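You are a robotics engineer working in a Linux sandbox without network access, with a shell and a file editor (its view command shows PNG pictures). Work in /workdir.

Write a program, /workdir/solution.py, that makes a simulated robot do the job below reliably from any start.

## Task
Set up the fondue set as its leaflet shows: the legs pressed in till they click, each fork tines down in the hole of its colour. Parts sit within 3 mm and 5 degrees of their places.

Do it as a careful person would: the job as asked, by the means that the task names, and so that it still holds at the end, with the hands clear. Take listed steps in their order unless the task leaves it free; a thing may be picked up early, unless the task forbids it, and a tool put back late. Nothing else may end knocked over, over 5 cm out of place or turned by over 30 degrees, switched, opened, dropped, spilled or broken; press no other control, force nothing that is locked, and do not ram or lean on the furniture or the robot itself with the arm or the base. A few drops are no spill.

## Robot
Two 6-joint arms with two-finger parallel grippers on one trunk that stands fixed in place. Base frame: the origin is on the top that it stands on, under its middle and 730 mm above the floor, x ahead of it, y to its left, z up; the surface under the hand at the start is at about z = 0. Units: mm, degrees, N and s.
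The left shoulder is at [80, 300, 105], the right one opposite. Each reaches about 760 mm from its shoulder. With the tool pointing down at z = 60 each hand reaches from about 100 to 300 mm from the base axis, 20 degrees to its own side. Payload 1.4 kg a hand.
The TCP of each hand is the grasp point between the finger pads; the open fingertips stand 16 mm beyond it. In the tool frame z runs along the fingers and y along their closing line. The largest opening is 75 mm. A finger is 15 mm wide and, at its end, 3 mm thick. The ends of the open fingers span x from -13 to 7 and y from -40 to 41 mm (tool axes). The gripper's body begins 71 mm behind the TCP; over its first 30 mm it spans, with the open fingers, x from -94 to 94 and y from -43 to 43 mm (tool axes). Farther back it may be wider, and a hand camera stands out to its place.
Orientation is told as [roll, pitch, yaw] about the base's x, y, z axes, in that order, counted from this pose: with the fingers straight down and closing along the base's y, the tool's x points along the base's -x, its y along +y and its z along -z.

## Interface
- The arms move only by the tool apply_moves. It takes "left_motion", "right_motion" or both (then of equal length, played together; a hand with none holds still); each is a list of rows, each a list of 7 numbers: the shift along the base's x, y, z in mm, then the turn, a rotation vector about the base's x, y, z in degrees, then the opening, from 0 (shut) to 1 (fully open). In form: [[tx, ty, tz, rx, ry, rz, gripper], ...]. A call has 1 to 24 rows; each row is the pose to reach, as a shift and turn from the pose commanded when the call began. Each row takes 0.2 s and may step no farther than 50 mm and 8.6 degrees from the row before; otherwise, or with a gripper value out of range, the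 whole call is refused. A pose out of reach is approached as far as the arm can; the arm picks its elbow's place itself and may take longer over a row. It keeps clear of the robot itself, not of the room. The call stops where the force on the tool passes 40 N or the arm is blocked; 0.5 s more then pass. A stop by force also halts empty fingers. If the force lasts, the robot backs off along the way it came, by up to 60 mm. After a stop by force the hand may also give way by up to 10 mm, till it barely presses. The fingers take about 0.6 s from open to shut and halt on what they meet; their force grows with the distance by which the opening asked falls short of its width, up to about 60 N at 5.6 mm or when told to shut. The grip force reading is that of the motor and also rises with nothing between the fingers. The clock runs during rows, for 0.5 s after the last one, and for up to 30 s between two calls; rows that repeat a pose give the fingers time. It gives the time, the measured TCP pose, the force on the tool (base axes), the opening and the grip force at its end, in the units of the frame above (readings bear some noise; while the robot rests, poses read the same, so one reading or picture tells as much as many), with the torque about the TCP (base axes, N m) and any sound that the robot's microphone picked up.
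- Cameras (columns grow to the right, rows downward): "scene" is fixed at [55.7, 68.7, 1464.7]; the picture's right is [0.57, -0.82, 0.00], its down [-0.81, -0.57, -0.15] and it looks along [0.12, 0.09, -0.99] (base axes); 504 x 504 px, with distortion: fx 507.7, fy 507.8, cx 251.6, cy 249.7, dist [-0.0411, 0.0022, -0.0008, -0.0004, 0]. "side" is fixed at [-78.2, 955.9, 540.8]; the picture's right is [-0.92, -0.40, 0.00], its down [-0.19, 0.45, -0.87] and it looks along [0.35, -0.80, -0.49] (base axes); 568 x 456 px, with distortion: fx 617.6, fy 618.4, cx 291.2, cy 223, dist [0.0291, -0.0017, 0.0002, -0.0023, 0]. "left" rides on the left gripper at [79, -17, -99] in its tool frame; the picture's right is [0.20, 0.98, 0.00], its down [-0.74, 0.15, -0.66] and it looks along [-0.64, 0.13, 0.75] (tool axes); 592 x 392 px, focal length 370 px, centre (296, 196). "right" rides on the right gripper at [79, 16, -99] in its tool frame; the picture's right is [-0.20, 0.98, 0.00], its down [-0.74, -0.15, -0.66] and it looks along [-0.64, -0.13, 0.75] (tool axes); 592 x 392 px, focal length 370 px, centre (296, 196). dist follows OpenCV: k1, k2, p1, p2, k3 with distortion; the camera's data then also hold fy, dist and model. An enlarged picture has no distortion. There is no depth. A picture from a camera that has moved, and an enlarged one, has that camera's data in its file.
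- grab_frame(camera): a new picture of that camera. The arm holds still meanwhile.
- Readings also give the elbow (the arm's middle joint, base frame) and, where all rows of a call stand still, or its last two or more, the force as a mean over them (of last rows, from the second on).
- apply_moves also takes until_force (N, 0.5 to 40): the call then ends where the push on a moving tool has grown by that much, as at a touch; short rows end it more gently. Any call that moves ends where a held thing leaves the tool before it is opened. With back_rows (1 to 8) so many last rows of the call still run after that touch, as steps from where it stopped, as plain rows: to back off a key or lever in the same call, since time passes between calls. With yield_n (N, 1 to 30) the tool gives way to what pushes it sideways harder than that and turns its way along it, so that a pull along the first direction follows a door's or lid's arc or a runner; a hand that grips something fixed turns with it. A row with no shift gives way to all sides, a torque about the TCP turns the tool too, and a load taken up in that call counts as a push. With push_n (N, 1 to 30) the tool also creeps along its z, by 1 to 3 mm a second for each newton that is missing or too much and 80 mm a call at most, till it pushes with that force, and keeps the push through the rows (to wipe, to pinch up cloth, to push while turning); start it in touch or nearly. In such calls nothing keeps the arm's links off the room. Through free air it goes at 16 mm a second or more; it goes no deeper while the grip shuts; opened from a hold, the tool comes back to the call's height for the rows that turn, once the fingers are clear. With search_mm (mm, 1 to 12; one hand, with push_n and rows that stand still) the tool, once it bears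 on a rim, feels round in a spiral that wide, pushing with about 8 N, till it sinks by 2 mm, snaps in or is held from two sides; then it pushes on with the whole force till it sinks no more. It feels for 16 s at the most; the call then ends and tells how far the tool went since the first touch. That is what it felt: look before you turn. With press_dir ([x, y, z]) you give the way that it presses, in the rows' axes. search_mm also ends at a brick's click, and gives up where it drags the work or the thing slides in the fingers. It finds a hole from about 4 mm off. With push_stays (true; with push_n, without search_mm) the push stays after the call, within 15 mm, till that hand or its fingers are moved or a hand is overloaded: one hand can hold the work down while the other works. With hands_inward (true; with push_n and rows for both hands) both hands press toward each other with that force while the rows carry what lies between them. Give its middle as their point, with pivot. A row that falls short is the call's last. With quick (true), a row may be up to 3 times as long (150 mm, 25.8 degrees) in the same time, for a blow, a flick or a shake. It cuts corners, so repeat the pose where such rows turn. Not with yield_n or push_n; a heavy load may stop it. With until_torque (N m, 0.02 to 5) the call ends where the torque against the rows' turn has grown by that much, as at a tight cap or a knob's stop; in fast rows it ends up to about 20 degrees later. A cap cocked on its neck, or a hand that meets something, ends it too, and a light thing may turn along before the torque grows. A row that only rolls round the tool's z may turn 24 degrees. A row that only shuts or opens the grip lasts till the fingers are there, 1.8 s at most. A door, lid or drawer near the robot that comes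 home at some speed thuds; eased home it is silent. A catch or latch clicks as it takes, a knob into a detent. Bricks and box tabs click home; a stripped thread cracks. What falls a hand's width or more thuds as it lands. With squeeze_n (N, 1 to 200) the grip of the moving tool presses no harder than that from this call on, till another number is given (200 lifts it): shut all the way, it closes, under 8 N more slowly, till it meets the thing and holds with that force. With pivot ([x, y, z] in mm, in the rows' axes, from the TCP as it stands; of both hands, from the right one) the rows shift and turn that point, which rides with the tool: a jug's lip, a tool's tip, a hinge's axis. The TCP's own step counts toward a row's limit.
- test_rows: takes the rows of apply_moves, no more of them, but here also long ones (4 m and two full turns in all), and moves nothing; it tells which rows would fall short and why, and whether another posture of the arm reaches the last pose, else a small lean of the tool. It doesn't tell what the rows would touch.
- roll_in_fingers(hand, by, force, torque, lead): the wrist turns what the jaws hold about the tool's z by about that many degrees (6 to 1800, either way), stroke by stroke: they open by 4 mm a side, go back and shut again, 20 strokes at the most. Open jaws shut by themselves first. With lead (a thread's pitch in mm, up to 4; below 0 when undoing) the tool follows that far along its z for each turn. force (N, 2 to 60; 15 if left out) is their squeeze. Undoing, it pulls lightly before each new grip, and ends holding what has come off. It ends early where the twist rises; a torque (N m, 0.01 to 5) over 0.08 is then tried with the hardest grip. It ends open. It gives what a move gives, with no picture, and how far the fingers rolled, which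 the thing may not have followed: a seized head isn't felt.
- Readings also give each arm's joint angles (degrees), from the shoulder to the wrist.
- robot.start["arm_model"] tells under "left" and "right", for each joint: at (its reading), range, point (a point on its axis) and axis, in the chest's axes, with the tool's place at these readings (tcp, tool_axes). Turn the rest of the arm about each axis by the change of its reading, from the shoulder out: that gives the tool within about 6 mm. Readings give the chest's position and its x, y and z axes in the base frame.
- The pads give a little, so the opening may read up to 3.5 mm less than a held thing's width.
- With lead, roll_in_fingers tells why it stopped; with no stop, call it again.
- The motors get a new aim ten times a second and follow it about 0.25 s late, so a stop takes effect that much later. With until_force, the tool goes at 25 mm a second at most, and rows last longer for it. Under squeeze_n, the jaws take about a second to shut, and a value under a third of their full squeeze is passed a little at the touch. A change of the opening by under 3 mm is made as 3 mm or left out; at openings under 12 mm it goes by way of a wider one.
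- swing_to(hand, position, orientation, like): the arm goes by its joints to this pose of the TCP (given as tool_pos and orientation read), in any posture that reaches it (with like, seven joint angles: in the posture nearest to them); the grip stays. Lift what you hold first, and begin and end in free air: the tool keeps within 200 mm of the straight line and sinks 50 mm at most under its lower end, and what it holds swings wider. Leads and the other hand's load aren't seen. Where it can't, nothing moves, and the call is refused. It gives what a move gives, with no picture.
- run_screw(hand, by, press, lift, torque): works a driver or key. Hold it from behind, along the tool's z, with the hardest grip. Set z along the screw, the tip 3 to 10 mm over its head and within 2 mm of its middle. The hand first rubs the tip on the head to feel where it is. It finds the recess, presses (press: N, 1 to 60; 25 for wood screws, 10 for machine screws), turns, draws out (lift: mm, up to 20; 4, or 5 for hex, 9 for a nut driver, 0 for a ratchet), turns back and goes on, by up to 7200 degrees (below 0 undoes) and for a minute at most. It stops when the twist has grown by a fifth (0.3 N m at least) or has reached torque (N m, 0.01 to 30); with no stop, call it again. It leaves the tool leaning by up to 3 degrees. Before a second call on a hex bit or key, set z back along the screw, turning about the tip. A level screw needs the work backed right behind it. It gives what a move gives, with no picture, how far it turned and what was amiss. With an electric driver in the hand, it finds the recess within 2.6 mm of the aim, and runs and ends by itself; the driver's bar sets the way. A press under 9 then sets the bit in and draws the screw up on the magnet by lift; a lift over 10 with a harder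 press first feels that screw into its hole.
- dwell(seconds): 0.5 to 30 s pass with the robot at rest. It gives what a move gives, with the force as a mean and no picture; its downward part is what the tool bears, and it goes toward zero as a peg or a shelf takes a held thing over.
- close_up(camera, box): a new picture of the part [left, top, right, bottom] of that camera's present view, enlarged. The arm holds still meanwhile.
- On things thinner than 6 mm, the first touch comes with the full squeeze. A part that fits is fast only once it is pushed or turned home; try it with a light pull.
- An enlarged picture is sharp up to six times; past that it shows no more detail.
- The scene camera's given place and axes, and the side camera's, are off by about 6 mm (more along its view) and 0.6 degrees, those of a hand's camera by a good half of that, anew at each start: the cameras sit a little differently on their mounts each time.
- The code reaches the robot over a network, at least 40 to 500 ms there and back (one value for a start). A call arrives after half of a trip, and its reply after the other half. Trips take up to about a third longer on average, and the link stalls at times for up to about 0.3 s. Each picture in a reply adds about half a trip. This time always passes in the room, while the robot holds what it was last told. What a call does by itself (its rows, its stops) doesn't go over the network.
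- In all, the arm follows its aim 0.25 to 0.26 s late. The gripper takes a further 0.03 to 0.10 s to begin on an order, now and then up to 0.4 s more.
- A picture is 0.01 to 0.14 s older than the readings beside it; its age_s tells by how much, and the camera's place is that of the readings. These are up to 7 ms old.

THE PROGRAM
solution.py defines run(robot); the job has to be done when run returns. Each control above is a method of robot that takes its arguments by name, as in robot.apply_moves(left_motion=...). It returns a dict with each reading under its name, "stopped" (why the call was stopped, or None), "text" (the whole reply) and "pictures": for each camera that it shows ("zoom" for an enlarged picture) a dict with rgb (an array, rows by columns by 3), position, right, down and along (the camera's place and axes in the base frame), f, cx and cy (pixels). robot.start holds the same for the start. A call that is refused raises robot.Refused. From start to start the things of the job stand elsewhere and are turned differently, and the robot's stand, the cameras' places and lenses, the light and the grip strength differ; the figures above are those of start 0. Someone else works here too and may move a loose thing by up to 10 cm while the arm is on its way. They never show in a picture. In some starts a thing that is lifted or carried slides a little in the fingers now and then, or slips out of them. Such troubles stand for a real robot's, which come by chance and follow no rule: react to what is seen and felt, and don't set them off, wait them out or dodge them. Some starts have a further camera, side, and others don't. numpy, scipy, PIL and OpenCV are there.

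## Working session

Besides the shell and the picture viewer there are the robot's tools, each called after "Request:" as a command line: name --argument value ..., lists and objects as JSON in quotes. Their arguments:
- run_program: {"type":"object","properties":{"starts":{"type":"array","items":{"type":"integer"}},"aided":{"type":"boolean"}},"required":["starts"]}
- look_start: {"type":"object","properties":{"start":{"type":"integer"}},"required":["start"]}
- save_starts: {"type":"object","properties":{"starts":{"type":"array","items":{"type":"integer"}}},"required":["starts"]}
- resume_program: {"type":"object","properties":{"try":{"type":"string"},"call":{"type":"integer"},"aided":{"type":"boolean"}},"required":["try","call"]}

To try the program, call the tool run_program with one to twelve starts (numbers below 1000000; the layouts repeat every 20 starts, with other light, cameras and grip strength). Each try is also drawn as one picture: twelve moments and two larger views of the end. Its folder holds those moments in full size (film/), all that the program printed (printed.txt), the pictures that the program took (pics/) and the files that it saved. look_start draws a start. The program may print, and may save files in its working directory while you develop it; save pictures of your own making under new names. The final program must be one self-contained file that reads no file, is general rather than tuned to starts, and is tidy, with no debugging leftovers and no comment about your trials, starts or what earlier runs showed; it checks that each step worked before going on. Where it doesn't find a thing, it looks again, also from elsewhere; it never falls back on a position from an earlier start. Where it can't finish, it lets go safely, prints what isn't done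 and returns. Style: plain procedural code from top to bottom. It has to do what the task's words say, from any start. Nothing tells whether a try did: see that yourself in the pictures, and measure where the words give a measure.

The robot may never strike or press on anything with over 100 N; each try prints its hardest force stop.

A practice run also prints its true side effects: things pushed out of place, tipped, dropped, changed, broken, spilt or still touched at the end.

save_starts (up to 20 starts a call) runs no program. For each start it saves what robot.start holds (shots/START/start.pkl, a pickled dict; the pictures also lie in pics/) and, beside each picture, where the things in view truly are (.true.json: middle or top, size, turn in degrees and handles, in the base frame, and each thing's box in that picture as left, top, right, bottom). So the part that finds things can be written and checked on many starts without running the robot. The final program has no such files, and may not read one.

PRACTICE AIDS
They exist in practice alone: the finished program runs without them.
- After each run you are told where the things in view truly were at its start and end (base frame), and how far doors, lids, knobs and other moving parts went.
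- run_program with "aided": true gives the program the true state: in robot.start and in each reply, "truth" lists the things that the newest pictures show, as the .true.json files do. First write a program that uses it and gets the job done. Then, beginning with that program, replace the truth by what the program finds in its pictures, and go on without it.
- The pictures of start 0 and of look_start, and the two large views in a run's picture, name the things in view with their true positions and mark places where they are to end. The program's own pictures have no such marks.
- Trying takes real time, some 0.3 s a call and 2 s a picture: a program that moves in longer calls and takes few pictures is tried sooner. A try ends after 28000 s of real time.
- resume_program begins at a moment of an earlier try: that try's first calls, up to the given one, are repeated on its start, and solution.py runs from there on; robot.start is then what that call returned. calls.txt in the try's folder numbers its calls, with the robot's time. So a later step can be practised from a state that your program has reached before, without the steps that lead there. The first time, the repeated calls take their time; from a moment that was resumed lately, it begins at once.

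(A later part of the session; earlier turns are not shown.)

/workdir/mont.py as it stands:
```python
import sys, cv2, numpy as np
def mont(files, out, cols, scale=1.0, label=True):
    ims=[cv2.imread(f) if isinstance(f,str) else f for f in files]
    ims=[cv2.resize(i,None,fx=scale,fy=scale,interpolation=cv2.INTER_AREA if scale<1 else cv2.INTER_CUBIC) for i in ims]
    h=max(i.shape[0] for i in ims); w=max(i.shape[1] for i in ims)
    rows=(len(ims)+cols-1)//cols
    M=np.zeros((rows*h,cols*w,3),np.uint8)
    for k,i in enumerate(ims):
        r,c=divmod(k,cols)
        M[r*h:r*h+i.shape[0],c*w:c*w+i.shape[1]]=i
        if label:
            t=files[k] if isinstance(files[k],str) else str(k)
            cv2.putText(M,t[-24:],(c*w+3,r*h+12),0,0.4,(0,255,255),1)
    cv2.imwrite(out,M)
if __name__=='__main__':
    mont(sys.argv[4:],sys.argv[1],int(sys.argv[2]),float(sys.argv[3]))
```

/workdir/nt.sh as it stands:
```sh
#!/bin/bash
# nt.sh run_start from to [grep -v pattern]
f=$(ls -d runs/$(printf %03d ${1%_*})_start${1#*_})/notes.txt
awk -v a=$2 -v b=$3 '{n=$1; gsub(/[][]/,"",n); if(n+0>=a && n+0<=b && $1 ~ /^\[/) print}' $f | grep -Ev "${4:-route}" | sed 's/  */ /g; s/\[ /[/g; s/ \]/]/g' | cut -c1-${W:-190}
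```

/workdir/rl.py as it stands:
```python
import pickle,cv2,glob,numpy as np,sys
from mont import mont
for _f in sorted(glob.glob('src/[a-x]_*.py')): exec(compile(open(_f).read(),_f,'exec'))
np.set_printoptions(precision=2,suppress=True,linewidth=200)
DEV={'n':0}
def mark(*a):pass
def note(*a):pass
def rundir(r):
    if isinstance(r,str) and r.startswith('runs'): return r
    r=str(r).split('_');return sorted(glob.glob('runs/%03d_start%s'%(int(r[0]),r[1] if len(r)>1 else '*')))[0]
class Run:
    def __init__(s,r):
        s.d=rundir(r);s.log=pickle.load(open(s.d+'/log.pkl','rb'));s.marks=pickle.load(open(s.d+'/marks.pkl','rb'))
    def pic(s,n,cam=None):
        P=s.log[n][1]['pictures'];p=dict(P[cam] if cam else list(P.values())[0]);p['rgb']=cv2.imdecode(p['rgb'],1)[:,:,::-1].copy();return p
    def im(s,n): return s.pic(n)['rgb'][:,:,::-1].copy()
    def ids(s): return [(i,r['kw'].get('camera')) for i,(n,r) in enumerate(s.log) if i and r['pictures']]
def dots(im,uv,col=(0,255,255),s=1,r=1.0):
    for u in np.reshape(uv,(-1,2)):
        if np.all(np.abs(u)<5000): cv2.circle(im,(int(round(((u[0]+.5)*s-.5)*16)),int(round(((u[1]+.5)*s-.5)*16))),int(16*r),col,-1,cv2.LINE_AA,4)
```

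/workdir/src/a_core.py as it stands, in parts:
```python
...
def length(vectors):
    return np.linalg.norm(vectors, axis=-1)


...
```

Request:
run_program --starts '[41,45,54,20]' --aided true

```text
start 41: the program ran to its end; ended at 197 s after 75 calls; force stops 0; side effects: none; picture: runs/014_start41/film.png
truly, at the start (base frame, mm): burner cup middle [293.0, -94.0, 24.0], turned 178.0 degrees; fuel tin middle [148.0, -270.0, 15.0], turned -175.0 degrees; burner lid middle [157.0, -349.0, 15.0], turned -95.0 degrees; pot ring middle [475.0, -405.0, 16.0], turned -90.0 degrees; fondue pot middle [400.0, 86.0, 41.0], turned 17.0 degrees; fondue fork middle [311.0, -419.0, 27.0], turned -90.0 degrees; fondue fork middle [311.0, -335.0, 27.0], turned -90.0 degrees; fondue fork middle [311.0, -461.0, 27.0], turned -90.0 degrees; fondue fork middle [311.0, -377.0, 27.0], turned -90.0 degrees; stand leg middle [235.0, 130.0, 60.0], turned -90.0 degrees; stand leg middle [235.0, 80.0, 60.0], turned -90.0 degrees; stand leg middle [235.0, 30.0, 60.0], turned -90.0 degrees; red napkin middle [365.0, 348.0, 17.0], its own corners [[344.0, 452.0, 1.0], [272.0, 335.0, 5.0], [356.0, 204.0, 26.0], [467.0, 404.0, 1.0]], 35% lying open; fondue base middle [434.0, -160.0, 45.0], turned -90.0 degrees; grey work board middle [370.0, -160.0, 16.0], turned -90.0 degrees; fondue set leaflet middle [649.0, -201.0, 133.0], turned -90.0 degrees
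truly, at the end (base frame, mm): burner cup middle [429.0, -135.0, 42.0], turned 160.0 degrees; fuel tin middle [148.0, -270.0, 15.0], turned -175.0 degrees; burner lid middle [157.0, -349.0, 15.0], turned -95.0 degrees; pot ring middle [475.0, -405.0, 16.0], turned -90.0 degrees; fondue pot middle [400.0, 86.0, 41.0], turned 18.0 degrees; fondue fork middle [311.0, -419.0, 27.0], turned -90.0 degrees; fondue fork middle [311.0, -335.0, 27.0], turned -90.0 degrees; fondue fork middle [311.0, -461.0, 27.0], turned -90.0 degrees; fondue fork middle [311.0, -377.0, 27.0], turned -90.0 degrees; stand leg middle [235.0, 130.0, 60.0], turned -90.0 degrees; stand leg middle [235.0, 80.0, 60.0], turned -90.0 degrees; stand leg middle [235.0, 30.0, 60.0], turned -90.0 degrees; red napkin middle [365.0, 348.0, 17.0], its own corners [[344.0, 452.0, 1.0], [272.0, 335.0, 5.0], [356.0, 204.0, 26.0], [467.0, 404.0, 1.0]], 35% lying open; grey work board middle [370.0, -160.0, 16.0], turned -90.0 degrees; fondue base middle [434.0, -160.0, 45.0], turned -90.0 degrees; teal t-shirt middle [388.0, -611.0, 32.0], its own corners (two of the hem, then the upper outer ends) [[309.0, -615.0, 1.0], [381.0, -607.0, 1.0], [437.0, -709.0, 1.0], [333.0, -534.0, 1.0]], the middle of its top edge [472.0, -633.0, 5.0], 20% lying open
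ok cup 73 190.5; tin: there is no place to look from
tin: there is no place to look from
tin: there is no place to look from
tin: there is no place to look from
tin: there is no place to look from
tin: there is no place to look from
tin: there is no place to look from
tin: there is no place to look from
tin: there is no place to look from
tin: there is no place to look from
tin: there is no place to look from
tin: there is no place to look from
Stopped: the tin couldn't be set in its place. Not done: tin, lid, leg 1, leg 2, leg 3, ring, pot, red fork, yellow fork, green fork, blue fork.

start 45: the program ran to its end; ended at 726 s after 312 calls; force stops 0; side effects: none; picture: runs/014_start45/film.png
truly, at the start (base frame, mm): burner cup middle [257.0, 393.0, 24.0], turned -171.0 degrees; fuel tin middle [220.0, 295.0, 25.0], turned -90.0 degrees; burner lid middle [169.0, 215.0, 25.0], turned -122.0 degrees; pot ring middle [425.0, 45.0, 16.0], turned -90.0 degrees; fondue pot middle [365.0, 515.0, 41.0], turned 0.0 degrees; fondue fork middle [261.0, 31.0, 27.0], turned -90.0 degrees; fondue fork middle [261.0, 115.0, 27.0], turned -90.0 degrees; fondue fork middle [261.0, -11.0, 27.0], turned -90.0 degrees; fondue fork middle [261.0, 73.0, 27.0], turned -90.0 degrees; stand leg middle [185.0, 580.0, 60.0], turned -90.0 degrees; stand leg middle [185.0, 530.0, 60.0], turned -90.0 degrees; stand leg middle [185.0, 480.0, 60.0], turned -90.0 degrees; fondue base middle [384.0, 290.0, 45.0], turned -90.0 degrees; grey work board middle [320.0, 290.0, 16.0], turned -90.0 degrees; teal t-shirt middle [338.0, -161.0, 32.0], its own corners (two of the hem, then the upper outer ends) [[259.0, -165.0, 1.0], [331.0, -157.0, 1.0], [387.0, -259.0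, 1.0], [283.0, -84.0, 1.0]], the middle of its top edge [422.0, -183.0, 5.0], 20% lying open; fondue set leaflet middle [598.0, 290.0, 133.0], turned -90.0 degrees
truly, at the end (base frame, mm): burner cup middle [380.0, 314.0, 42.0], turned 161.0 degrees; fuel tin middle [382.0, 315.0, 47.0], turned -101.0 degrees; burner lid middle [381.0, 314.0, 64.0], turned -105.0 degrees; pot ring middle [415.0, 110.0, 16.0], turned -89.0 degrees; fondue pot middle [365.0, 515.0, 41.0], turned 0.0 degrees; fondue fork middle [261.0, 31.0, 27.0], turned -90.0 degrees; fondue fork middle [261.0, 115.0, 27.0], turned -90.0 degrees; fondue fork middle [261.0, -11.0, 27.0], turned -90.0 degrees; fondue fork middle [261.0, 73.0, 27.0], turned -90.0 degrees; stand leg middle [185.0, 580.0, 60.0], turned -90.0 degrees; stand leg middle [351.0, 365.0, 76.0], turned -139.0 degrees; stand leg middle [438.0, 315.0, 76.0], turned -143.0 degrees; grey work board middle [320.0, 290.0, 16.0], turned -90.0 degrees; fondue base middle [384.0, 290.0, 45.0], turned -90.0 degrees; teal t-shirt middle [338.0, -161.0, 32.0], its own corners (two of the hem, then the upper outer ends) [[259.0, -165.0, 1.0], [331.0, -157.0, 1.0], [387.0, -259.0, 1.0], [283.0, -84.0, 1.0]], the middle of its top edge [422.0, -183.0, 5.0], 20% lying open; fondue set leaflet middle [598.0, 290.0, 133.0], turned -90.0 degrees
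ok cup 67 153.8; ok tin 98 198.1; ok lid 126 237.5; ok leg 1 155 283.0; leg 2: the leg 2 is no longer where it was
leg 2: the leg 2 is no longer where it was
leg 2: the leg 2 is no longer where it was
leg 2: the leg 2 is no longer where it was
leg 2: the leg 2 is no longer where it was
leg 2: there is no way to bring the leg 2 to its place
leg 2: there is no way to bring the leg 2 to its place
leg 2: there is no way to bring the leg 2 to its place
leg 2: there is no way to bring the leg 2 to its place
leg 2: there is no way to bring the leg 2 to its place
leg 2: there is no way to bring the leg 2 to its place
Stopped: the leg 2 couldn't be set in its place. Not done: leg 2, leg 3, ring, pot, red fork, yellow fork, green fork, blue fork.

start 54: the program ran to its end; ended at 485 s after 118 calls; force stops 0; side effects: none; picture: runs/014_start54/film.png
truly, at the start (base frame, mm): burner cup middle [270.0, 285.0, 24.0], turned -90.0 degrees; fuel tin middle [298.0, 201.0, 25.0], turned -153.0 degrees; burner lid middle [192.0, 117.0, 22.0], turned -98.0 degrees; pot ring middle [475.0, -55.0, 16.0], turned -90.0 degrees; fondue pot middle [378.0, 439.0, 41.0], turned -165.0 degrees; fondue fork middle [311.0, -69.0, 27.0], turned -90.0 degrees; fondue fork middle [311.0, 15.0, 27.0], turned -90.0 degrees; fondue fork middle [311.0, -111.0, 27.0], turned -90.0 degrees; fondue fork middle [311.0, -27.0, 27.0], turned -90.0 degrees; stand leg middle [235.0, 480.0, 60.0], turned -90.0 degrees; stand leg middle [235.0, 430.0, 60.0], turned -90.0 degrees; stand leg middle [235.0, 380.0, 60.0], turned -90.0 degrees; teal t-shirt middle [388.0, -261.0, 32.0], its own corners (two of the hem, then the upper outer ends) [[309.0, -265.0, 1.0], [381.0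, -257.0, 1.0], [437.0, -359.0, 1.0], [333.0, -184.0, 1.0]], the middle of its top edge [472.0, -283.0, 5.0], 20% lying open; lid middle [665.0, -230.0, 167.0], turned -90.0 degrees; lid middle [665.0, -380.0, 167.0], turned -90.0 degrees; red napkin middle [365.0, 698.0, 17.0], its own corners [[344.0, 802.0, 1.0], [272.0, 685.0, 5.0], [356.0, 554.0, 26.0], [467.0, 754.0, 1.0]], 35% lying open
truly, at the end (base frame, mm): burner cup middle [287.0, 379.0, 24.0], turned -95.0 degrees; fuel tin middle [298.0, 201.0, 25.0], turned -153.0 degrees; burner lid middle [192.0, 117.0, 22.0], turned -98.0 degrees; pot ring middle [475.0, -55.0, 16.0], turned -90.0 degrees; fondue pot middle [378.0, 439.0, 41.0], turned -165.0 degrees; fondue fork middle [311.0, -69.0, 27.0], turned -90.0 degrees; fondue fork middle [311.0, 15.0, 27.0], turned -90.0 degrees; fondue fork middle [311.0, -111.0, 27.0], turned -90.0 degrees; fondue fork middle [311.0, -27.0, 27.0], turned -90.0 degrees; stand leg middle [235.0, 480.0, 60.0], turned -90.0 degrees; stand leg middle [235.0, 430.0, 60.0], turned -90.0 degrees; stand leg middle [235.0, 380.0, 60.0], turned -90.0 degrees; teal t-shirt middle [388.0, -261.0, 32.0], its own corners (two of the hem, then the upper outer ends) [[309.0, -265.0, 1.0], [381.0, -257.0, 1.0], [437.0, -359.0, 1.0], [333.0, -184.0, 1.0]], the middle of its top edge [472.0, -283.0, 5.0], 20% lying open; grey work board middle [370.0, 190.0, 16.0], turned -90.0 degrees; fondue base middle [434.0, 190.0, 45.0], turned -90.0 degrees; fondue set leaflet middle [645.0, 190.0, 133.0], turned -90.0 degrees
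cup: there is no way to bring the cup to its place
cup: there is no way to bring the cup to its place
cup: there is no way to bring the cup to its place
cup: there is no way to bring the cup to its place
cup: there is no way to bring the cup to its place
cup: there is no way to bring the cup to its place
cup: there is no way to bring the cup to its place
cup: there is no way to bring the cup to its place
cup: there is no way to bring the cup to its place
cup: there is no way to bring the cup to its place
cup: there is no way to bring the cup to its place
cup: there is no way to bring the cup to its place
Stopped: the cup couldn't be set in its place. Not done: cup, tin, lid, leg 1, leg 2, leg 3, ring, pot, red fork, yellow fork, green fork, blue fork.

start 20: the program ran to its end; ended at 689 s after 239 calls; force stops 0; side effects: none; picture: runs/014_start20/film.png
truly, at the start (base frame, mm): burner cup middle [216.0, 369.0, 24.0], turned -105.0 degrees; fuel tin middle [250.0, 259.0, 25.0], turned 123.0 degrees; burner lid middle [115.0, 86.0, 15.0], turned -47.0 degrees; pot ring middle [425.0, -5.0, 16.0], turned -90.0 degrees; fondue pot middle [389.0, 504.0, 41.0], turned -96.0 degrees; fondue fork middle [261.0, -19.0, 27.0], turned -90.0 degrees; fondue fork middle [261.0, 65.0, 27.0], turned -90.0 degrees; fondue fork middle [261.0, -61.0, 27.0], turned -90.0 degrees; fondue fork middle [261.0, 23.0, 27.0], turned -90.0 degrees; stand leg middle [185.0, 530.0, 60.0], turned -90.0 degrees; stand leg middle [185.0, 480.0, 60.0], turned -90.0 degrees; stand leg middle [185.0, 430.0, 60.0], turned -90.0 degrees; fondue base middle [384.0, 240.0, 45.0], turned -90.0 degrees; teal t-shirt middle [338.0, -211.0, 32.0], its own corners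 (two of the hem, then the upper outer ends) [[259.0, -215.0, 1.0], [331.0, -207.0, 1.0], [387.0, -309.0, 1.0], [283.0, -134.0, 1.0]], the middle of its top edge [422.0, -233.0, 5.0], 20% lying open; grey work board middle [320.0, 240.0, 16.0], turned -90.0 degrees; fondue set leaflet middle [598.0, 224.0, 133.0], turned -90.0 degrees
truly, at the end (base frame, mm): burner cup middle [386.0, 241.0, 49.0], turned -101.0 degrees; fuel tin middle [224.0, 176.0, 31.0], turned 10.0 degrees; burner lid middle [115.0, 86.0, 15.0], turned -47.0 degrees; pot ring middle [425.0, -5.0, 16.0], turned -90.0 degrees; fondue pot middle [389.0, 504.0, 41.0], turned -96.0 degrees; fondue fork middle [261.0, -19.0, 27.0], turned -90.0 degrees; fondue fork middle [261.0, 65.0, 27.0], turned -90.0 degrees; fondue fork middle [261.0, -61.0, 27.0], turned -90.0 degrees; fondue fork middle [261.0, 23.0, 27.0], turned -90.0 degrees; stand leg middle [185.0, 530.0, 60.0], turned -90.0 degrees; stand leg middle [185.0, 480.0, 60.0], turned -90.0 degrees; stand leg middle [185.0, 430.0, 60.0], turned -90.0 degrees; teal t-shirt middle [338.0, -211.0, 32.0], its own corners (two of the hem, then the upper outer ends) [[259.0, -215.0, 1.0], [331.0, -207.0, 1.0], [387.0, -309.0, 1.0], [283.0, -134.0, 1.0]], the middle of its top edge [422.0, -233.0, 5.0], 20% lying open; grey work board middle [320.0, 240.0, 16.0], turned -90.0 degrees; fondue base middle [384.0, 240.0, 45.0], turned -90.0 degrees; lid middle [615.0, -330.0, 167.0], turned -90.0 degrees
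ok cup 70 157.7; tin: there is no way to bring the tin to its place
tin: the fingers didn't shut on the tin
tin: the fingers didn't shut on the tin
tin: the fingers didn't shut on the tin
tin: there is no way to bring the tin to its place
tin: there is no way to bring the tin to its place
tin: there is no way to bring the tin to its place
tin: there is no way to bring the tin to its place
tin: the tin is no longer where it was
tin: the tin is no longer where it was
tin: the tin is no longer where it was
Stopped: the tin couldn't be set in its place. Not done: tin, lid, leg 1, leg 2, leg 3, ring, pot, red fork, yellow fork, green fork, blue fork.
```

```bash
cd /workdir && W=210 ./nt.sh 14_20 56 130 'route|viewpoints|leads' | sed 's/F \[[^]]*\]//' | head -90
```

```text
[56] play left 5 141.10 at [376.54 239.99 70.38] lag [-0.59 -0.38 1.06]  w 49.80 59.60 
[56] bring 16 [-0.6 -0.26 17.06 0.23 0.03 -0.24]
[57] held cup near [0.19 -0.02 -0.27 -0.2 0.15 0.02] gain 1.01 0.68 [0.18 -0. -0.32 -0.64 0.1 0.1]
[57] base 0.71 [-0.46 -0.03 -0.02 0.08 -0.03 -0.07]
[58] play left 3 143.00 at [375.49 240.23 64.2] lag [-1.15 -0.03 -0.11]  w 49.80 59.70 
[58] bring 11 [-1.21 0.06 10.9 0.15 0.16 0.05]
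[59] play left 2 144.20 at [376.38 240.51 63.68] lag [-0.25 0.27 -0.61]  w 49.80 59.70 
[59] bring 11 [-0.19 0.21 10.38 -0.16 -0.13 0.02]
[61] play left 4 145.90 at [376.72 240.57 55.19] lag [0.08 0.35 0.92]  w 49.80 59.80 
[61] bring 1 [0.23 0.25 1.88 -0.17 -0.33 0.02]
[62] play left 2 147.00 at [377.2 240.41 51.41] lag [0.56 0.17 0.12]  w 49.80 59.70 
[62] bring -2 [0.67 0.13 -1.89 -0.06 -0.24 0.03]
[64] play left 2 148.30 at [378.41 240.6 51.42] lag [1.2 0.2 0.]  w 49.80 59.50 
[65] play left 2 149.50 at [378.41 240.6 51.51] lag [1.2 0.2 0.1]  w 61.80 0.10 
[66] play left 6 151.40 at [379.31 239.4 93.83] lag [2.1 -1.01 0.41]  w 61.80 0.10 
[67] play left 3 153.30 at [350.47 241.2 120.55] lag [-0.36 0.18 -0.12]  w 61.80 0.10 
[68] base 0.94 [0.26 -0.62 0.2 0.11 -0.15 -0.12]
[69] play left 17 157.70 at [377.65 226.1 123.6] lag [-0.42 0.75 0.14]  w 61.80 0.10 
[70] base 0.93 [-0.59 1.57 -0.3 -0.01 -0.03 0.14]
[70] part cup 2 0.84 0.56 [0.2 -1.71 1.03 -1. 0.87 -0.] [376.68 238.37 26.42]
[70] in place? cup [0.21 -1.82 -0.88] [-0.98 0.6 0.01]
[71] play left 5 160.60 at [259.75 215.23 107.06] lag [1.42 -0.56 -1.08]  w 61.80 0.10 
[73] play left 13 164.10 at [210.39 236.29 105.28] lag [-1.8 0.6 1.17]  w 61.80 0.10 
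[74] part tin 2 0.02 0.02 [8.94 -5.4 6.56 -0.41 -5.45 -0.] [256.93 229.83 16.65]
[74] part tin 2 0.05 0.04 [21.66 -6.56 -1.31 1.03 5.42 -0.] [265.87 229.17 8.78]
[75] play left 18 169.70 at [24.9 473.34 206.06] lag [-0.92 1.1 -1.32]  w 61.80 0.00 
[76] play right 19 174.20 at [14.65 -511.67 204.79] lag [-1.45 0.89 -0.97]  w 75.00 0.10 
[87] play left 19 192.30 at [256.07 275.65 207.9] lag [-0.66 -0.33 -0.72]  w 61.80 0.10 
[88] play right 19 196.80 at [251.34 -325.53 205.3] lag [0.85 0.69 -1.57]  w 75.00 0.10 
[89] play left 7 199.50 at [217.39 155.56 94.13] lag [-2.43 -0.62 0.06]  w 61.80 0.10 
[91] play left 13 203.00 at [275.52 176.34 92.15] lag [2.14 1.97 -0.39]  w 61.80 0.00 
[92] part tin 2 0.73 0.70 [-3.87 -0.95 1.34 -0.38 -1.77 -0.] [247.09 143.47 41.33]
[92] in place? tin [-128.85 -96.99 -30.36] [-179.55 0.01 2.75]
[92] grasp tin [0, 0] -1.00 0.99
[92] grasp tin [0, 0] -1.00 1.00
[92] grasp tin [4, 18] 0.98 0.45
[93] play left 14 217.20 at [242.96 146.52 97.32] lag [-0.58 -0.12 -0.47]  w 61.80 0.00 
[94] part tin 1 0.42 0.36 [2.94 0.11 1.11 -0. 0. 0.] [250.65 143.45 42.46]
[95] play left 6 219.50 at [246.15 146.61 68.95] lag [-0.34 -0.12 0.04]  w 61.80 0.20 
[96] part tin 1 0.49 0.53 [0.28 0.01 -0.12 -0.03 0. 0.] [250.93 143.47 42.33]
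[97] play left 6 221.70 at [247.22 147.21 38.42] lag [0.46 0.46 -0.35]  w 61.80 0.10 
[98] play left 2 223.50 at [246.02 147.12 37.82] lag [-0.74 0.36 -0.95]  w 41.40 59.90 
[99] play left 7 225.50 at [246.62 147.17 82.54] lag [-0.13 0.42 -1.24]  w 41.40 60.10 
[100] held tin near [0.51 -0.1 -0.52 0.03 0.03 0.02] gain 1.22 0.28 [1.77 -0.15 2.76 0.08 12.67 0.05]
[100] place tin 36 -1.00 [376.55 240.33 36.2 0. 0. -0.36]
[100] place tin 108 -1.00 [280. 410. 10. 0. 0. 0.]
[100] place tin 612 0.90 [223.47 150.3 31.5 -35.83 -98.45 -90.73]
[101] play left 19 238.00 at [223.7 152.07 82.09] lag [0.39 0.1 0.89]  w 41.40 60.10 
[102] held tin near [-0.14 -0.14 0.2 0.08 0.04 -0.02] gain 1.01 0.27 [-0.15 -0.17 0.21 0.14 0.04 0.01]
[103] play left 12 241.60 at [224.14 150.71 40.92] lag [0.8 -1.19 3.71]  w 41.40 59.90 
[103] bring -2 [0.92 1.51 -1.38 -0.05 -0.05 0.01]
[105] play left 2 242.90 at [224.35 150.51 41.43] lag [0.2 -0.2 0.5]  w 41.40 60.00 
[106] play left 2 244.10 at [224.75 150.11 40.84] lag [0.6 -0.6 -0.1]  w 53.40 0.00 
[107] play left 6 246.00 at [224.34 150.75 82.83] lag [0.19 0.03 -0.1]  w 53.40 0.00 
[108] play left 8 248.60 at [206.48 189.55 110.9] lag [-0.22 -0.18 0.23]  w 53.40 0.10 
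[110] play left 13 252.10 at [194.29 136.32 103.03] lag [-0.15 -1.22 -0.59]  w 53.40 0.10 
[111] part tin 2 0.29 0.32 [-3.96 -8.32 2.96 7.21 -4.38 3.41] [221.56 141.1 33.99]
[111] part tin 2 0.30 0.32 [-3.75 -8.17 3.28 4.93 0.15 4.55] [222.07 141.28 34.77]
[112] play left 24 259.00 at [26.45 472.64 206.51] lag [0.68 0.4 -0.92]  w 53.40 0.00 
[113] play right 19 263.50 at [16.51 -511.88 203.28] lag [0.45 0.69 -2.47]  w 75.00 0.00 
[124] play left 19 282.20 at [257.28 278.49 209.26] lag [0.54 2.57 0.58]  w 53.40 0.10 
[125] play right 19 286.60 at [250.56 -325.03 206.97] lag [0.05 1.19 0.13]  w 75.00 0.00 
[126] play left 24 292.30 at [186.39 446.1 194.6] lag [1.32 -0.07 0.51]  w 53.40 0.00 
[127] play left 9 294.80 at [111.13 493.41 191.16] lag [-0.43 0.01 1.16]  w 53.40 0.00 
[129] play left 24 307.80 at [169.67 129.74 191.76] lag [1. -0.11 0.91]  w 53.40 0.10 
[130] play left 4 309.20 at [112.08 106.44 190.] lag [0.51 -0.59 0.01]  w 53.40 0.10 
```

```bash
cd /workdir && python3 - <<'E'
from rl import *
for r,names in (('14_20',('burner cup','fuel tin')),('14_54',('burner cup',)),('14_45',('pot ring',))):
    R=Run(r);last={}
    for i,(n,x) in enumerate(R.log):
        for t in x.get('truth',[]) or []:
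            if t['name'] in names:
                k=(np.round(t['centre']).tolist(),t['tilt'])
                if last.get(t['name']) is None or length(np.array(k[0])-last[t['name']][0])>3: print(r,i,x.get('clock'),t['name'],k)
                last[t['name']]=k
E
python3 show.py 14_20 4 0.6 70-74 90-111
```

```text
14_20 0 0.0 burner cup ([216.0, 369.0, 24.0], 0)
14_20 0 0.0 fuel tin ([250.0, 259.0, 25.0], 0)
14_20 28 90.3 fuel tin ([255.0, 168.0, 25.0], 0)
14_20 52 135.5 burner cup ([216.0, 369.0, 68.0], 0)
14_20 54 138.9 burner cup ([379.0, 266.0, 75.0], 0)
14_20 56 141.1 burner cup ([379.0, 264.0, 62.0], 0)
14_20 58 143.0 burner cup ([377.0, 264.0, 55.0], 0)
14_20 61 145.9 burner cup ([379.0, 263.0, 47.0], 1)
14_20 62 147.0 burner cup ([379.0, 264.0, 43.0], 1)
14_20 99 225.5 fuel tin ([254.0, 168.0, 70.0], 0)
14_20 101 238.0 fuel tin ([229.0, 184.0, 75.0], 76)
14_20 103 241.6 fuel tin ([229.0, 182.0, 34.0], 77)
14_20 106 244.1 fuel tin ([225.0, 176.0, 31.0], 90)
14_20 158 404.0 burner cup ([393.0, 250.0, 53.0], 20)
14_20 159 405.3 burner cup ([392.0, 247.0, 50.0], 7)
14_20 169 433.4 burner cup ([389.0, 231.0, 48.0], 16)
14_20 170 434.8 burner cup ([386.0, 240.0, 49.0], 1)
14_54 0 0.0 burner cup ([270.0, 285.0, 24.0], 0)
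14_54 43 136.7 burner cup ([271.0, 291.0, 24.0], 0)
14_54 44 None burner cup ([282.0, 353.0, 24.0], 0)
14_54 45 140.9 burner cup ([287.0, 379.0, 24.0], 0)
14_45 0 0.0 pot ring ([425.0, 45.0, 16.0], 0)
14_45 288 580.7 pot ring ([420.0, 80.0, 17.0], 0)
14_45 289 None pot ring ([415.0, 110.0, 16.0], 0)
[70, 72, 74, 90, 92, 94, 96, 100, 102, 104, 109, 111]
```

View /workdir/v/a.png

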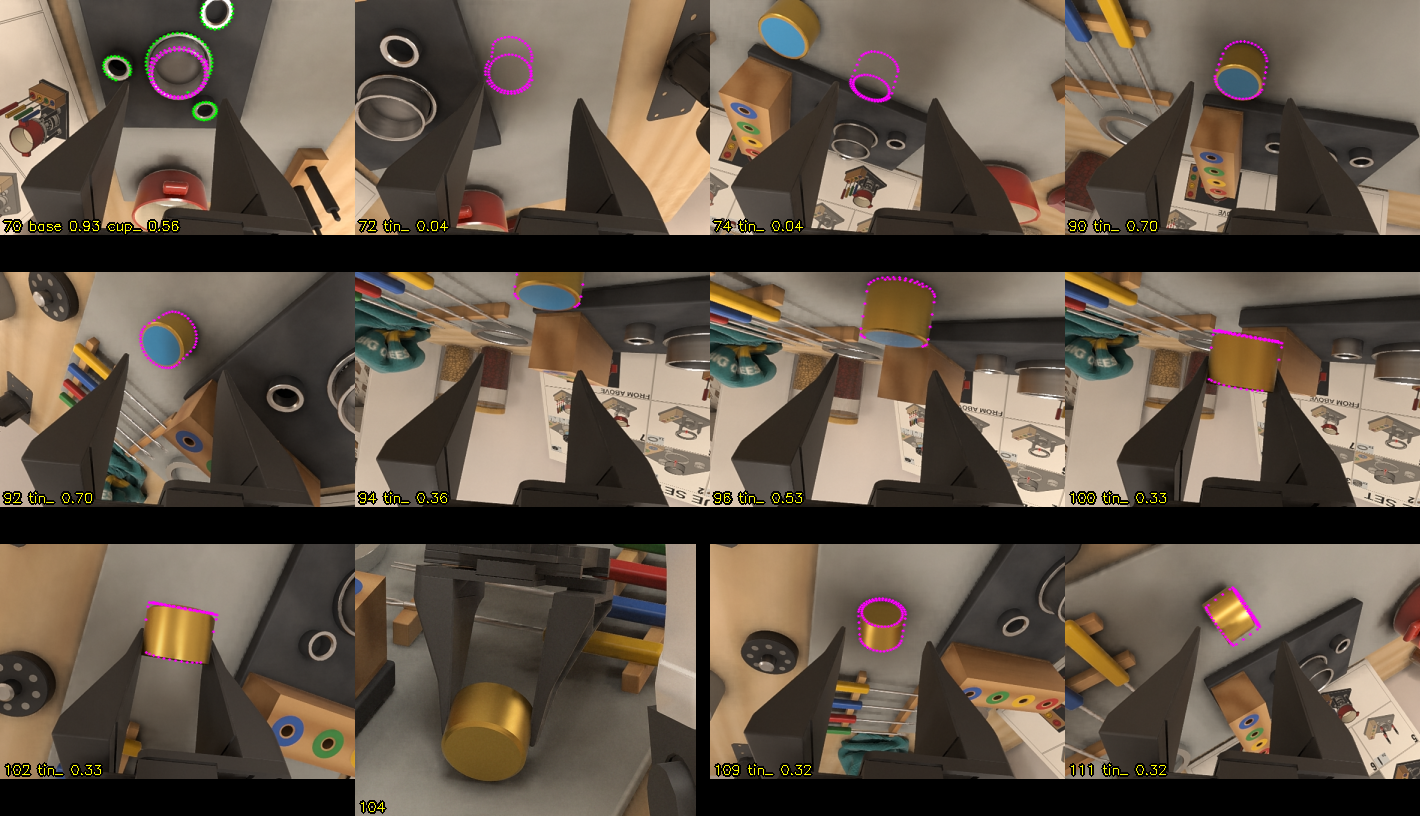

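```bash
cd /workdir && W=150 ./nt.sh 14_20 112 160 'route|viewpoints|play' | head -30; echo; W=170 ./nt.sh 14_54 38 66 'route|viewpoints|play' | head -14; echo; W=170 ./nt.sh 14_45 126 312 'route|viewpoints|play|bring|base' | head -90
```

```text
[123] leads tin 0.58 0.54[195. -23. 32.]89 0.48[155. 415. 32.]89 0.47[222. 148. 20.]179
[128] leads tin 0.58 0.54[195. -23. 32.]89 0.48[155. 415. 32.]89 0.47[222. 148. 20.]179
[131] leads tin 0.57 0.58[369. 231. 49.]89 0.54[74. 191. 22.]89 0.54[195. -23. 32.]89
[135] part tin 2 0.51 0.37 [11.06 12.05 -1.75 -2.54 16.98 0.07] [361.09 239.44 52.65]
[135] in place? tin [3.21 3.16 -4.95] [-142.54 -3.24 -105.15]
[135] grasp tin [0, 0] -1.00 0.99
[135] grasp tin [0, 0] -1.00 1.00
[135] grasp tin [0, 0] -1.00 1.00
[135] FAILED tin there is no way to bring the tin to its place
[139] part tin 2 0.56 0.40 [9.08 -3.74 -7.75 -3.94 13.54 -0.84] [372.04 236.52 49.36]
[139] in place? tin [12.28 -0.58 -12.7] [156.61 -0.2 88.26]
[139] grasp tin [0, 0] -1.00 0.99
[139] grasp tin [0, 0] -1.00 1.00
[139] grasp tin [18, 17] 0.39 0.65
[141] part tin 1 0.67 0.48 [-1.96 5.42 0.18 0. -0. 0.] [370.08 241.94 49.54]
[143] part tin 1 0.58 0.38 [-1.57 3.58 -0.23 -0. -0. -0.] [368.51 245.52 49.31]
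[145] FAILED tin the fingers didn't shut on the tin
[151] part tin 2 0.65 0.43 [-5.56 -5.31 10.29 -2.45 17.16 -0.69] [366.73 240.94 64.22]
[151] in place? tin [3.19 3.11 -2.46] [-167.62 -0.45 -63.49]
[151] grasp tin [0, 0] -1.00 0.99
[151] grasp tin [0, 0] -1.00 1.00
[151] grasp tin [15, 17] 0.89 0.65
[154] part tin 1 0.74 0.50 [-1. -1.63 1.04 0.01 -0. 0.01] [365.73 239.31 65.26]
[156] part tin 1 0.73 0.48 [-0.05 0.35 -0.38 -0. 0. -0.] [365.68 239.66 64.88]
[158] FAILED tin the fingers didn't shut on the tin

[38] calibrate left [16. -4. 108. 53. 89. 102.] 1.00 [-0.39 0.29 -0.52 -0.03 -0.17 0.13]
[40] calibrate left [-1. 18. 83. 75. 61. 38.] 1.00 [0.01 -0.03 0.24 -0.03 -0.02 0.06]
[42] calibrate left [16. 21. 72. 82. 89. 103.] 0.99 [-1.46 -0.69 0.23 0.04 -0.08 -0.03]
[42] fit [0.3 0.33 -0.25 -2.95 0.29 1.83 -8.45 11.74 0.57 0.16 -0.32 -0. 0.9 0.01 -3.81 -0.23 0.41 0.32] [1. 0.79 0.5 0.45 0.29 0.75]
[46] part cup 2 0.04 0.03 [2.86 14.15 8.11 4.03 -0.87 -0.] [278.33 308.32 18.16]
[46] part cup 2 0.11 0.08 [21.32 12.22 18.05 -21.75 14.04 -0.] [292.25 298.52 29.86]
[58] leads cup 0.58 0.74[294. 389. 20.]179 0.69[291. 386. 28.]0 0.55[113. -270. 26.]89
[64] part cup 2 0.64 0.74 [-5.36 -0.31 2.71 0.47 0.23 -0.] [288.65 388.74 40.71]
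[64] in place? cup [-146.29 164.76 -2.59] [179.51 -0. 0.29]
[64] grasp cup [0, 0] -1.00 1.00
[64] grasp cup [0, 0] -1.00 1.00
[64] grasp cup [0, 0] -1.00 1.00
[64] FAILED cup there is no way to bring the cup to its place

[126] part lid 2 0.79 0.77 [0.59 -0.48 -0.18 -0.18 -0.24 -0.01] [377.28 310.99 48.17]
[126] in place? lid [1.05 -0.59 -0.53] [-0.23 -0.24 -0.]
[130] part leg 1 2 0.79 0.48 [-2.54 4.23 1.36 0.75 0.35 0.] [181.99 483.45 13.36]
[130] in place? leg 1 [-252.07 172.67 -14.64] [0.76 0.32 -0.]
[130] grasp leg 1 [5, 1] 0.99 0.99
[132] part leg 1 1 0.74 0.57 [-0.26 -0.32 -0.52 0.02 0.04 0.] [181.99 482.5 12.84]
[134] part leg 1 1 0.81 0.65 [0.96 0.68 -1.23 0.03 0.04 -0.] [182.92 483.21 11.61]
[138] held leg 1 near [-0.16 0.48 0.45 -0.49 -0.08 0.05] gain 1.02 0.89 [-0.61 0.66 0.88 -0.38 0.18 -0.01]
[138] place leg 1 36 0.99 [434.15 310.6 28. 0. 0. -50.99]
[140] held leg 1 near [-0.31 0.24 0.33 0.14 -0.3 -0.04] gain 1.02 0.76 [-0.35 0.27 0.39 0.18 -0.27 -0.07]
[142] held leg 1 near [-0.24 0.21 0.18 0.19 -0.13 -0.05] gain 1.02 0.84 [-1.77 -0.14 1.39 -0.07 6.4 0.04]
[155] part leg 1 2 0.58 0.54 [0.37 -1.7 1.72 0.12 0.1 -0.] [435.92 310.51 27.5]
[155] in place? leg 1 [1.57 -0.06 -0.5] [0.58 -0.63 0.]
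[159] part leg 2 2 0.83 0.47 [-2.1 4.39 1.59 0.88 0.14 0.] [182.8 534.07 13.6]
[159] in place? leg 2 [-165.19 171.54 -14.41] [0.87 0.17 -0.]
[159] grasp leg 2 [6, 0] 0.99 0.99
[161] part leg 2 1 0.78 0.60 [0.39 -1.38 -0.73 0.02 0.05 -0.] [183.27 531.95 12.86]
[163] part leg 2 1 0.76 0.61 [0.03 0.82 -0.6 0.02 0.04 -0.] [183.26 532.78 12.26]
[167] held leg 2 near [-0.24 0.5 0.48 -0.4 -0.43 0.03] gain 1.00 0.91 [-0.5 0.53 0.78 -0.4 -0.31 0.05]
[167] place leg 2 36 0.99 [348.03 362.32 28. 0. 0. -50.99]
[169] held leg 2 near [-0.24 0.03 0.2 0.57 -0.51 -0.04] gain 1.02 0.58 [0.44 -0.07 -0.72 0.53 -1.21 -0.03]
[171] held leg 2 near [-0.13 -0.13 0.18 0.67 0.11 -0.05] gain 1.18 0.57 [-0.63 -0.09 0.59 1.38 3.04 -0.15]
[176] part leg 2 2 0.85 0.72 [1.34 -0.62 6.36 -0.34 -1.96 0.03] [345.68 361.15 42.15]
[194] part leg 2 2 0.50 0.29 [-1.29 6.88 3.44 0.07 -1.4 -0.] [347.4 368.43 21.45]
[194] in place? leg 2 [-0.97 6.08 -6.56] [1.16 -0.83 0.01]
[194] grasp leg 2 [6, 0] 0.99 0.99
[196] part leg 2 1 0.27 0.25 [5.22 -5.54 0.69 -0.02 -0. 0.] [351.38 362.78 22.13]
[196] FAILED leg 2 the leg 2 is no longer where it was
[200] part leg 2 2 0.39 0.32 [-2.11 10.12 -8.27 5.05 1.08 -0.] [343.1 382.88 13.37]
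[200] in place? leg 2 [-4.66 19.32 -14.69] [2.36 4.6 -0.09]
[200] grasp leg 2 [6, 0] 0.99 0.99
[202] part leg 2 1 0.30 0.25 [0.63 -0.27 -0. -0.01 -0. 0.] [344.68 378.2 13.16]
[202] FAILED leg 2 the leg 2 is no longer where it was
[207] part leg 2 2 0.45 0.39 [-1.12 0.12 -7.42 -0.14 -0.3 0.] [343.18 378.47 5.75]
[207] in place? leg 2 [-4.92 16.18 -22.25] [0.14 -0.29 0.]
[207] grasp leg 2 [6, 0] 0.99 0.99
[209] part leg 2 1 0.28 0.25 [2.29 0.13 0.7 -0.02 0. -0.] [345.21 378.7 6.45]
[209] FAILED leg 2 the leg 2 is no longer where it was
[214] part leg 2 2 0.42 0.26 [-0.9 4.28 -6.33 -1.05 -0.21 0.] [342.2 381.95 -0.57]
[214] in place? leg 2 [-5.87 19.89 -28.58] [-0.5 -0.94 -0.]
[214] grasp leg 2 [7, 0] 0.99 0.99
[216] part leg 2 1 0.29 0.22 [2.36 -3.4 0.59 -0.01 -0. 0.] [344.38 379.47 0.01]
[216] FAILED leg 2 the leg 2 is no longer where it was
[221] part leg 2 2 0.45 0.39 [1. -4.58 8.14 -0.85 -0.58 0.] [343.53 377.55 7.57]
[221] in place? leg 2 [-4.64 15.43 -20.43] [-0.09 -1.03 -0.]
[221] grasp leg 2 [6, 0] 0.99 0.99
[223] part leg 2 1 0.27 0.23 [2.93 1.1 0.99 -0.01 0. -0.] [345.95 379.38 8.56]
[223] FAILED leg 2 the leg 2 is no longer where it was
[228] part leg 2 2 0.29 0.17 [-2.91 -6.77 0.42 -0.05 -0.22 0.] [340.31 371.48 7.98]
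[228] part leg 2 2 0.31 0.33 [22.88 0.39 9.7 20.91 12.81 0.] [355.06 396.37 21.77]
[241] leads leg 2 0.58 0.63[140. 174. 50.]0 0.61[484. 132. 8.]89 0.60[133. 198. 50.]0
[247] part leg 2 2 0.17 0.22 [2.84 -8.84 -0.1 2.9 3.59 -0.] [139.97 168.08 0.07]
[247] part leg 2 2 0.25 0.14 [-13.91 6.72 6.98 -23.87 -19.2 0.] [142.32 161.26 13.96]
[260] leads leg 2 0.58 0.65[24. 631. 50.]0 0.61[484. 131. 8.]89 0.61[484. 148. 8.]89
[266] part leg 2 2 -0.01 0.00 [0. 0. 0. 0. 0. -0.] [23.55 631.43 0.]
[266] part leg 2 2 0.06 0.00 [0. 0. 0. 0. 0. -0.] [23.55 631.43 0.]
[278] leads leg 2 0.58 0.62[484. 132. 8.]89 0.61[484. 151. 8.]89 0.57[483. 113. 8.]89
[284] part leg 2 2 0.50 0.40 [0.36 -4.27 -2.12 3.73 1. 1.91] [485.22 77.71 2.63]
[284] in place? leg 2 [136.94 -270.65 -38.46] [-11.91 -85.62 -11.14]
[284] grasp leg 2 [0, 0] -1.00 0.99
[284] grasp leg 2 [0, 0] -1.00 0.99
[284] grasp leg 2 [0, 0] -1.00 0.99
[289] part leg 2 2 0.49 0.30 [1.03 -0.9 -0.97 1.36 -0.34 -2.62] [484. 76.72 3.73]
[289] in place? leg 2 [136.35 -271.61 -37.94] [10.81 -88.14 10.55]
[289] grasp leg 2 [0, 0] -1.00 0.99
[289] grasp leg 2 [0, 0] -1.00 0.99
[289] grasp leg 2 [0, 0] -1.00 0.99
[295] part leg 2 2 0.38 0.28 [-1.16 7.9 2.66 1.29 0.16 0.68] [483.43 84.61 6.45]
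[295] in place? leg 2 [135.62 -263.72 -35.24] [-6.46 -88.54 -6.32]
[295] grasp leg 2 [0, 0] -1.00 0.99
[295] grasp leg 2 [0, 0] -1.00 0.99
[295] grasp leg 2 [0, 0] -1.00 0.99
[301] part leg 2 2 0.53 0.47 [0.64 -4.16 -1.68 0.82 -0.1 -0.05] [484.03 80.44 5.17]
[301] in place? leg 2 [136.23 -267.88 -36.63] [4.94 -89.08 4.87]
[301] grasp leg 2 [0, 0] -1.00 0.99
[301] grasp leg 2 [0, 0] -1.00 0.99
[301] grasp leg 2 [0, 0] -1.00 0.99
[306] part leg 2 2 0.47 0.45 [-2.54 7.18 7.81 -0.7 0.41 -0.2] [481.32 87.63 14.32]
[306] in place? leg 2 [133.56 -260.7 -27.86] [-111.28 -29.1 -109.72]
[306] grasp leg 2 [0, 0] -1.00 0.99
[306] grasp leg 2 [0, 0] -1.00 0.99
[306] grasp leg 2 [0, 0] -1.00 0.99
[311] part leg 2 2 0.47 0.37 [2.29 14.33 -6.7 -0.52 -0.07 -0.87] [482.86 101.97 7.45]
[311] in place? leg 2 [135.31 -246.36 -34.67] [123.03 -9.79 121.91]
[311] grasp leg 2 [0, 0] -1.00 0.99
[311] grasp leg 2 [0, 0] -1.00 0.99
[311] grasp leg 2 [0, 0] -1.00 0.99
```

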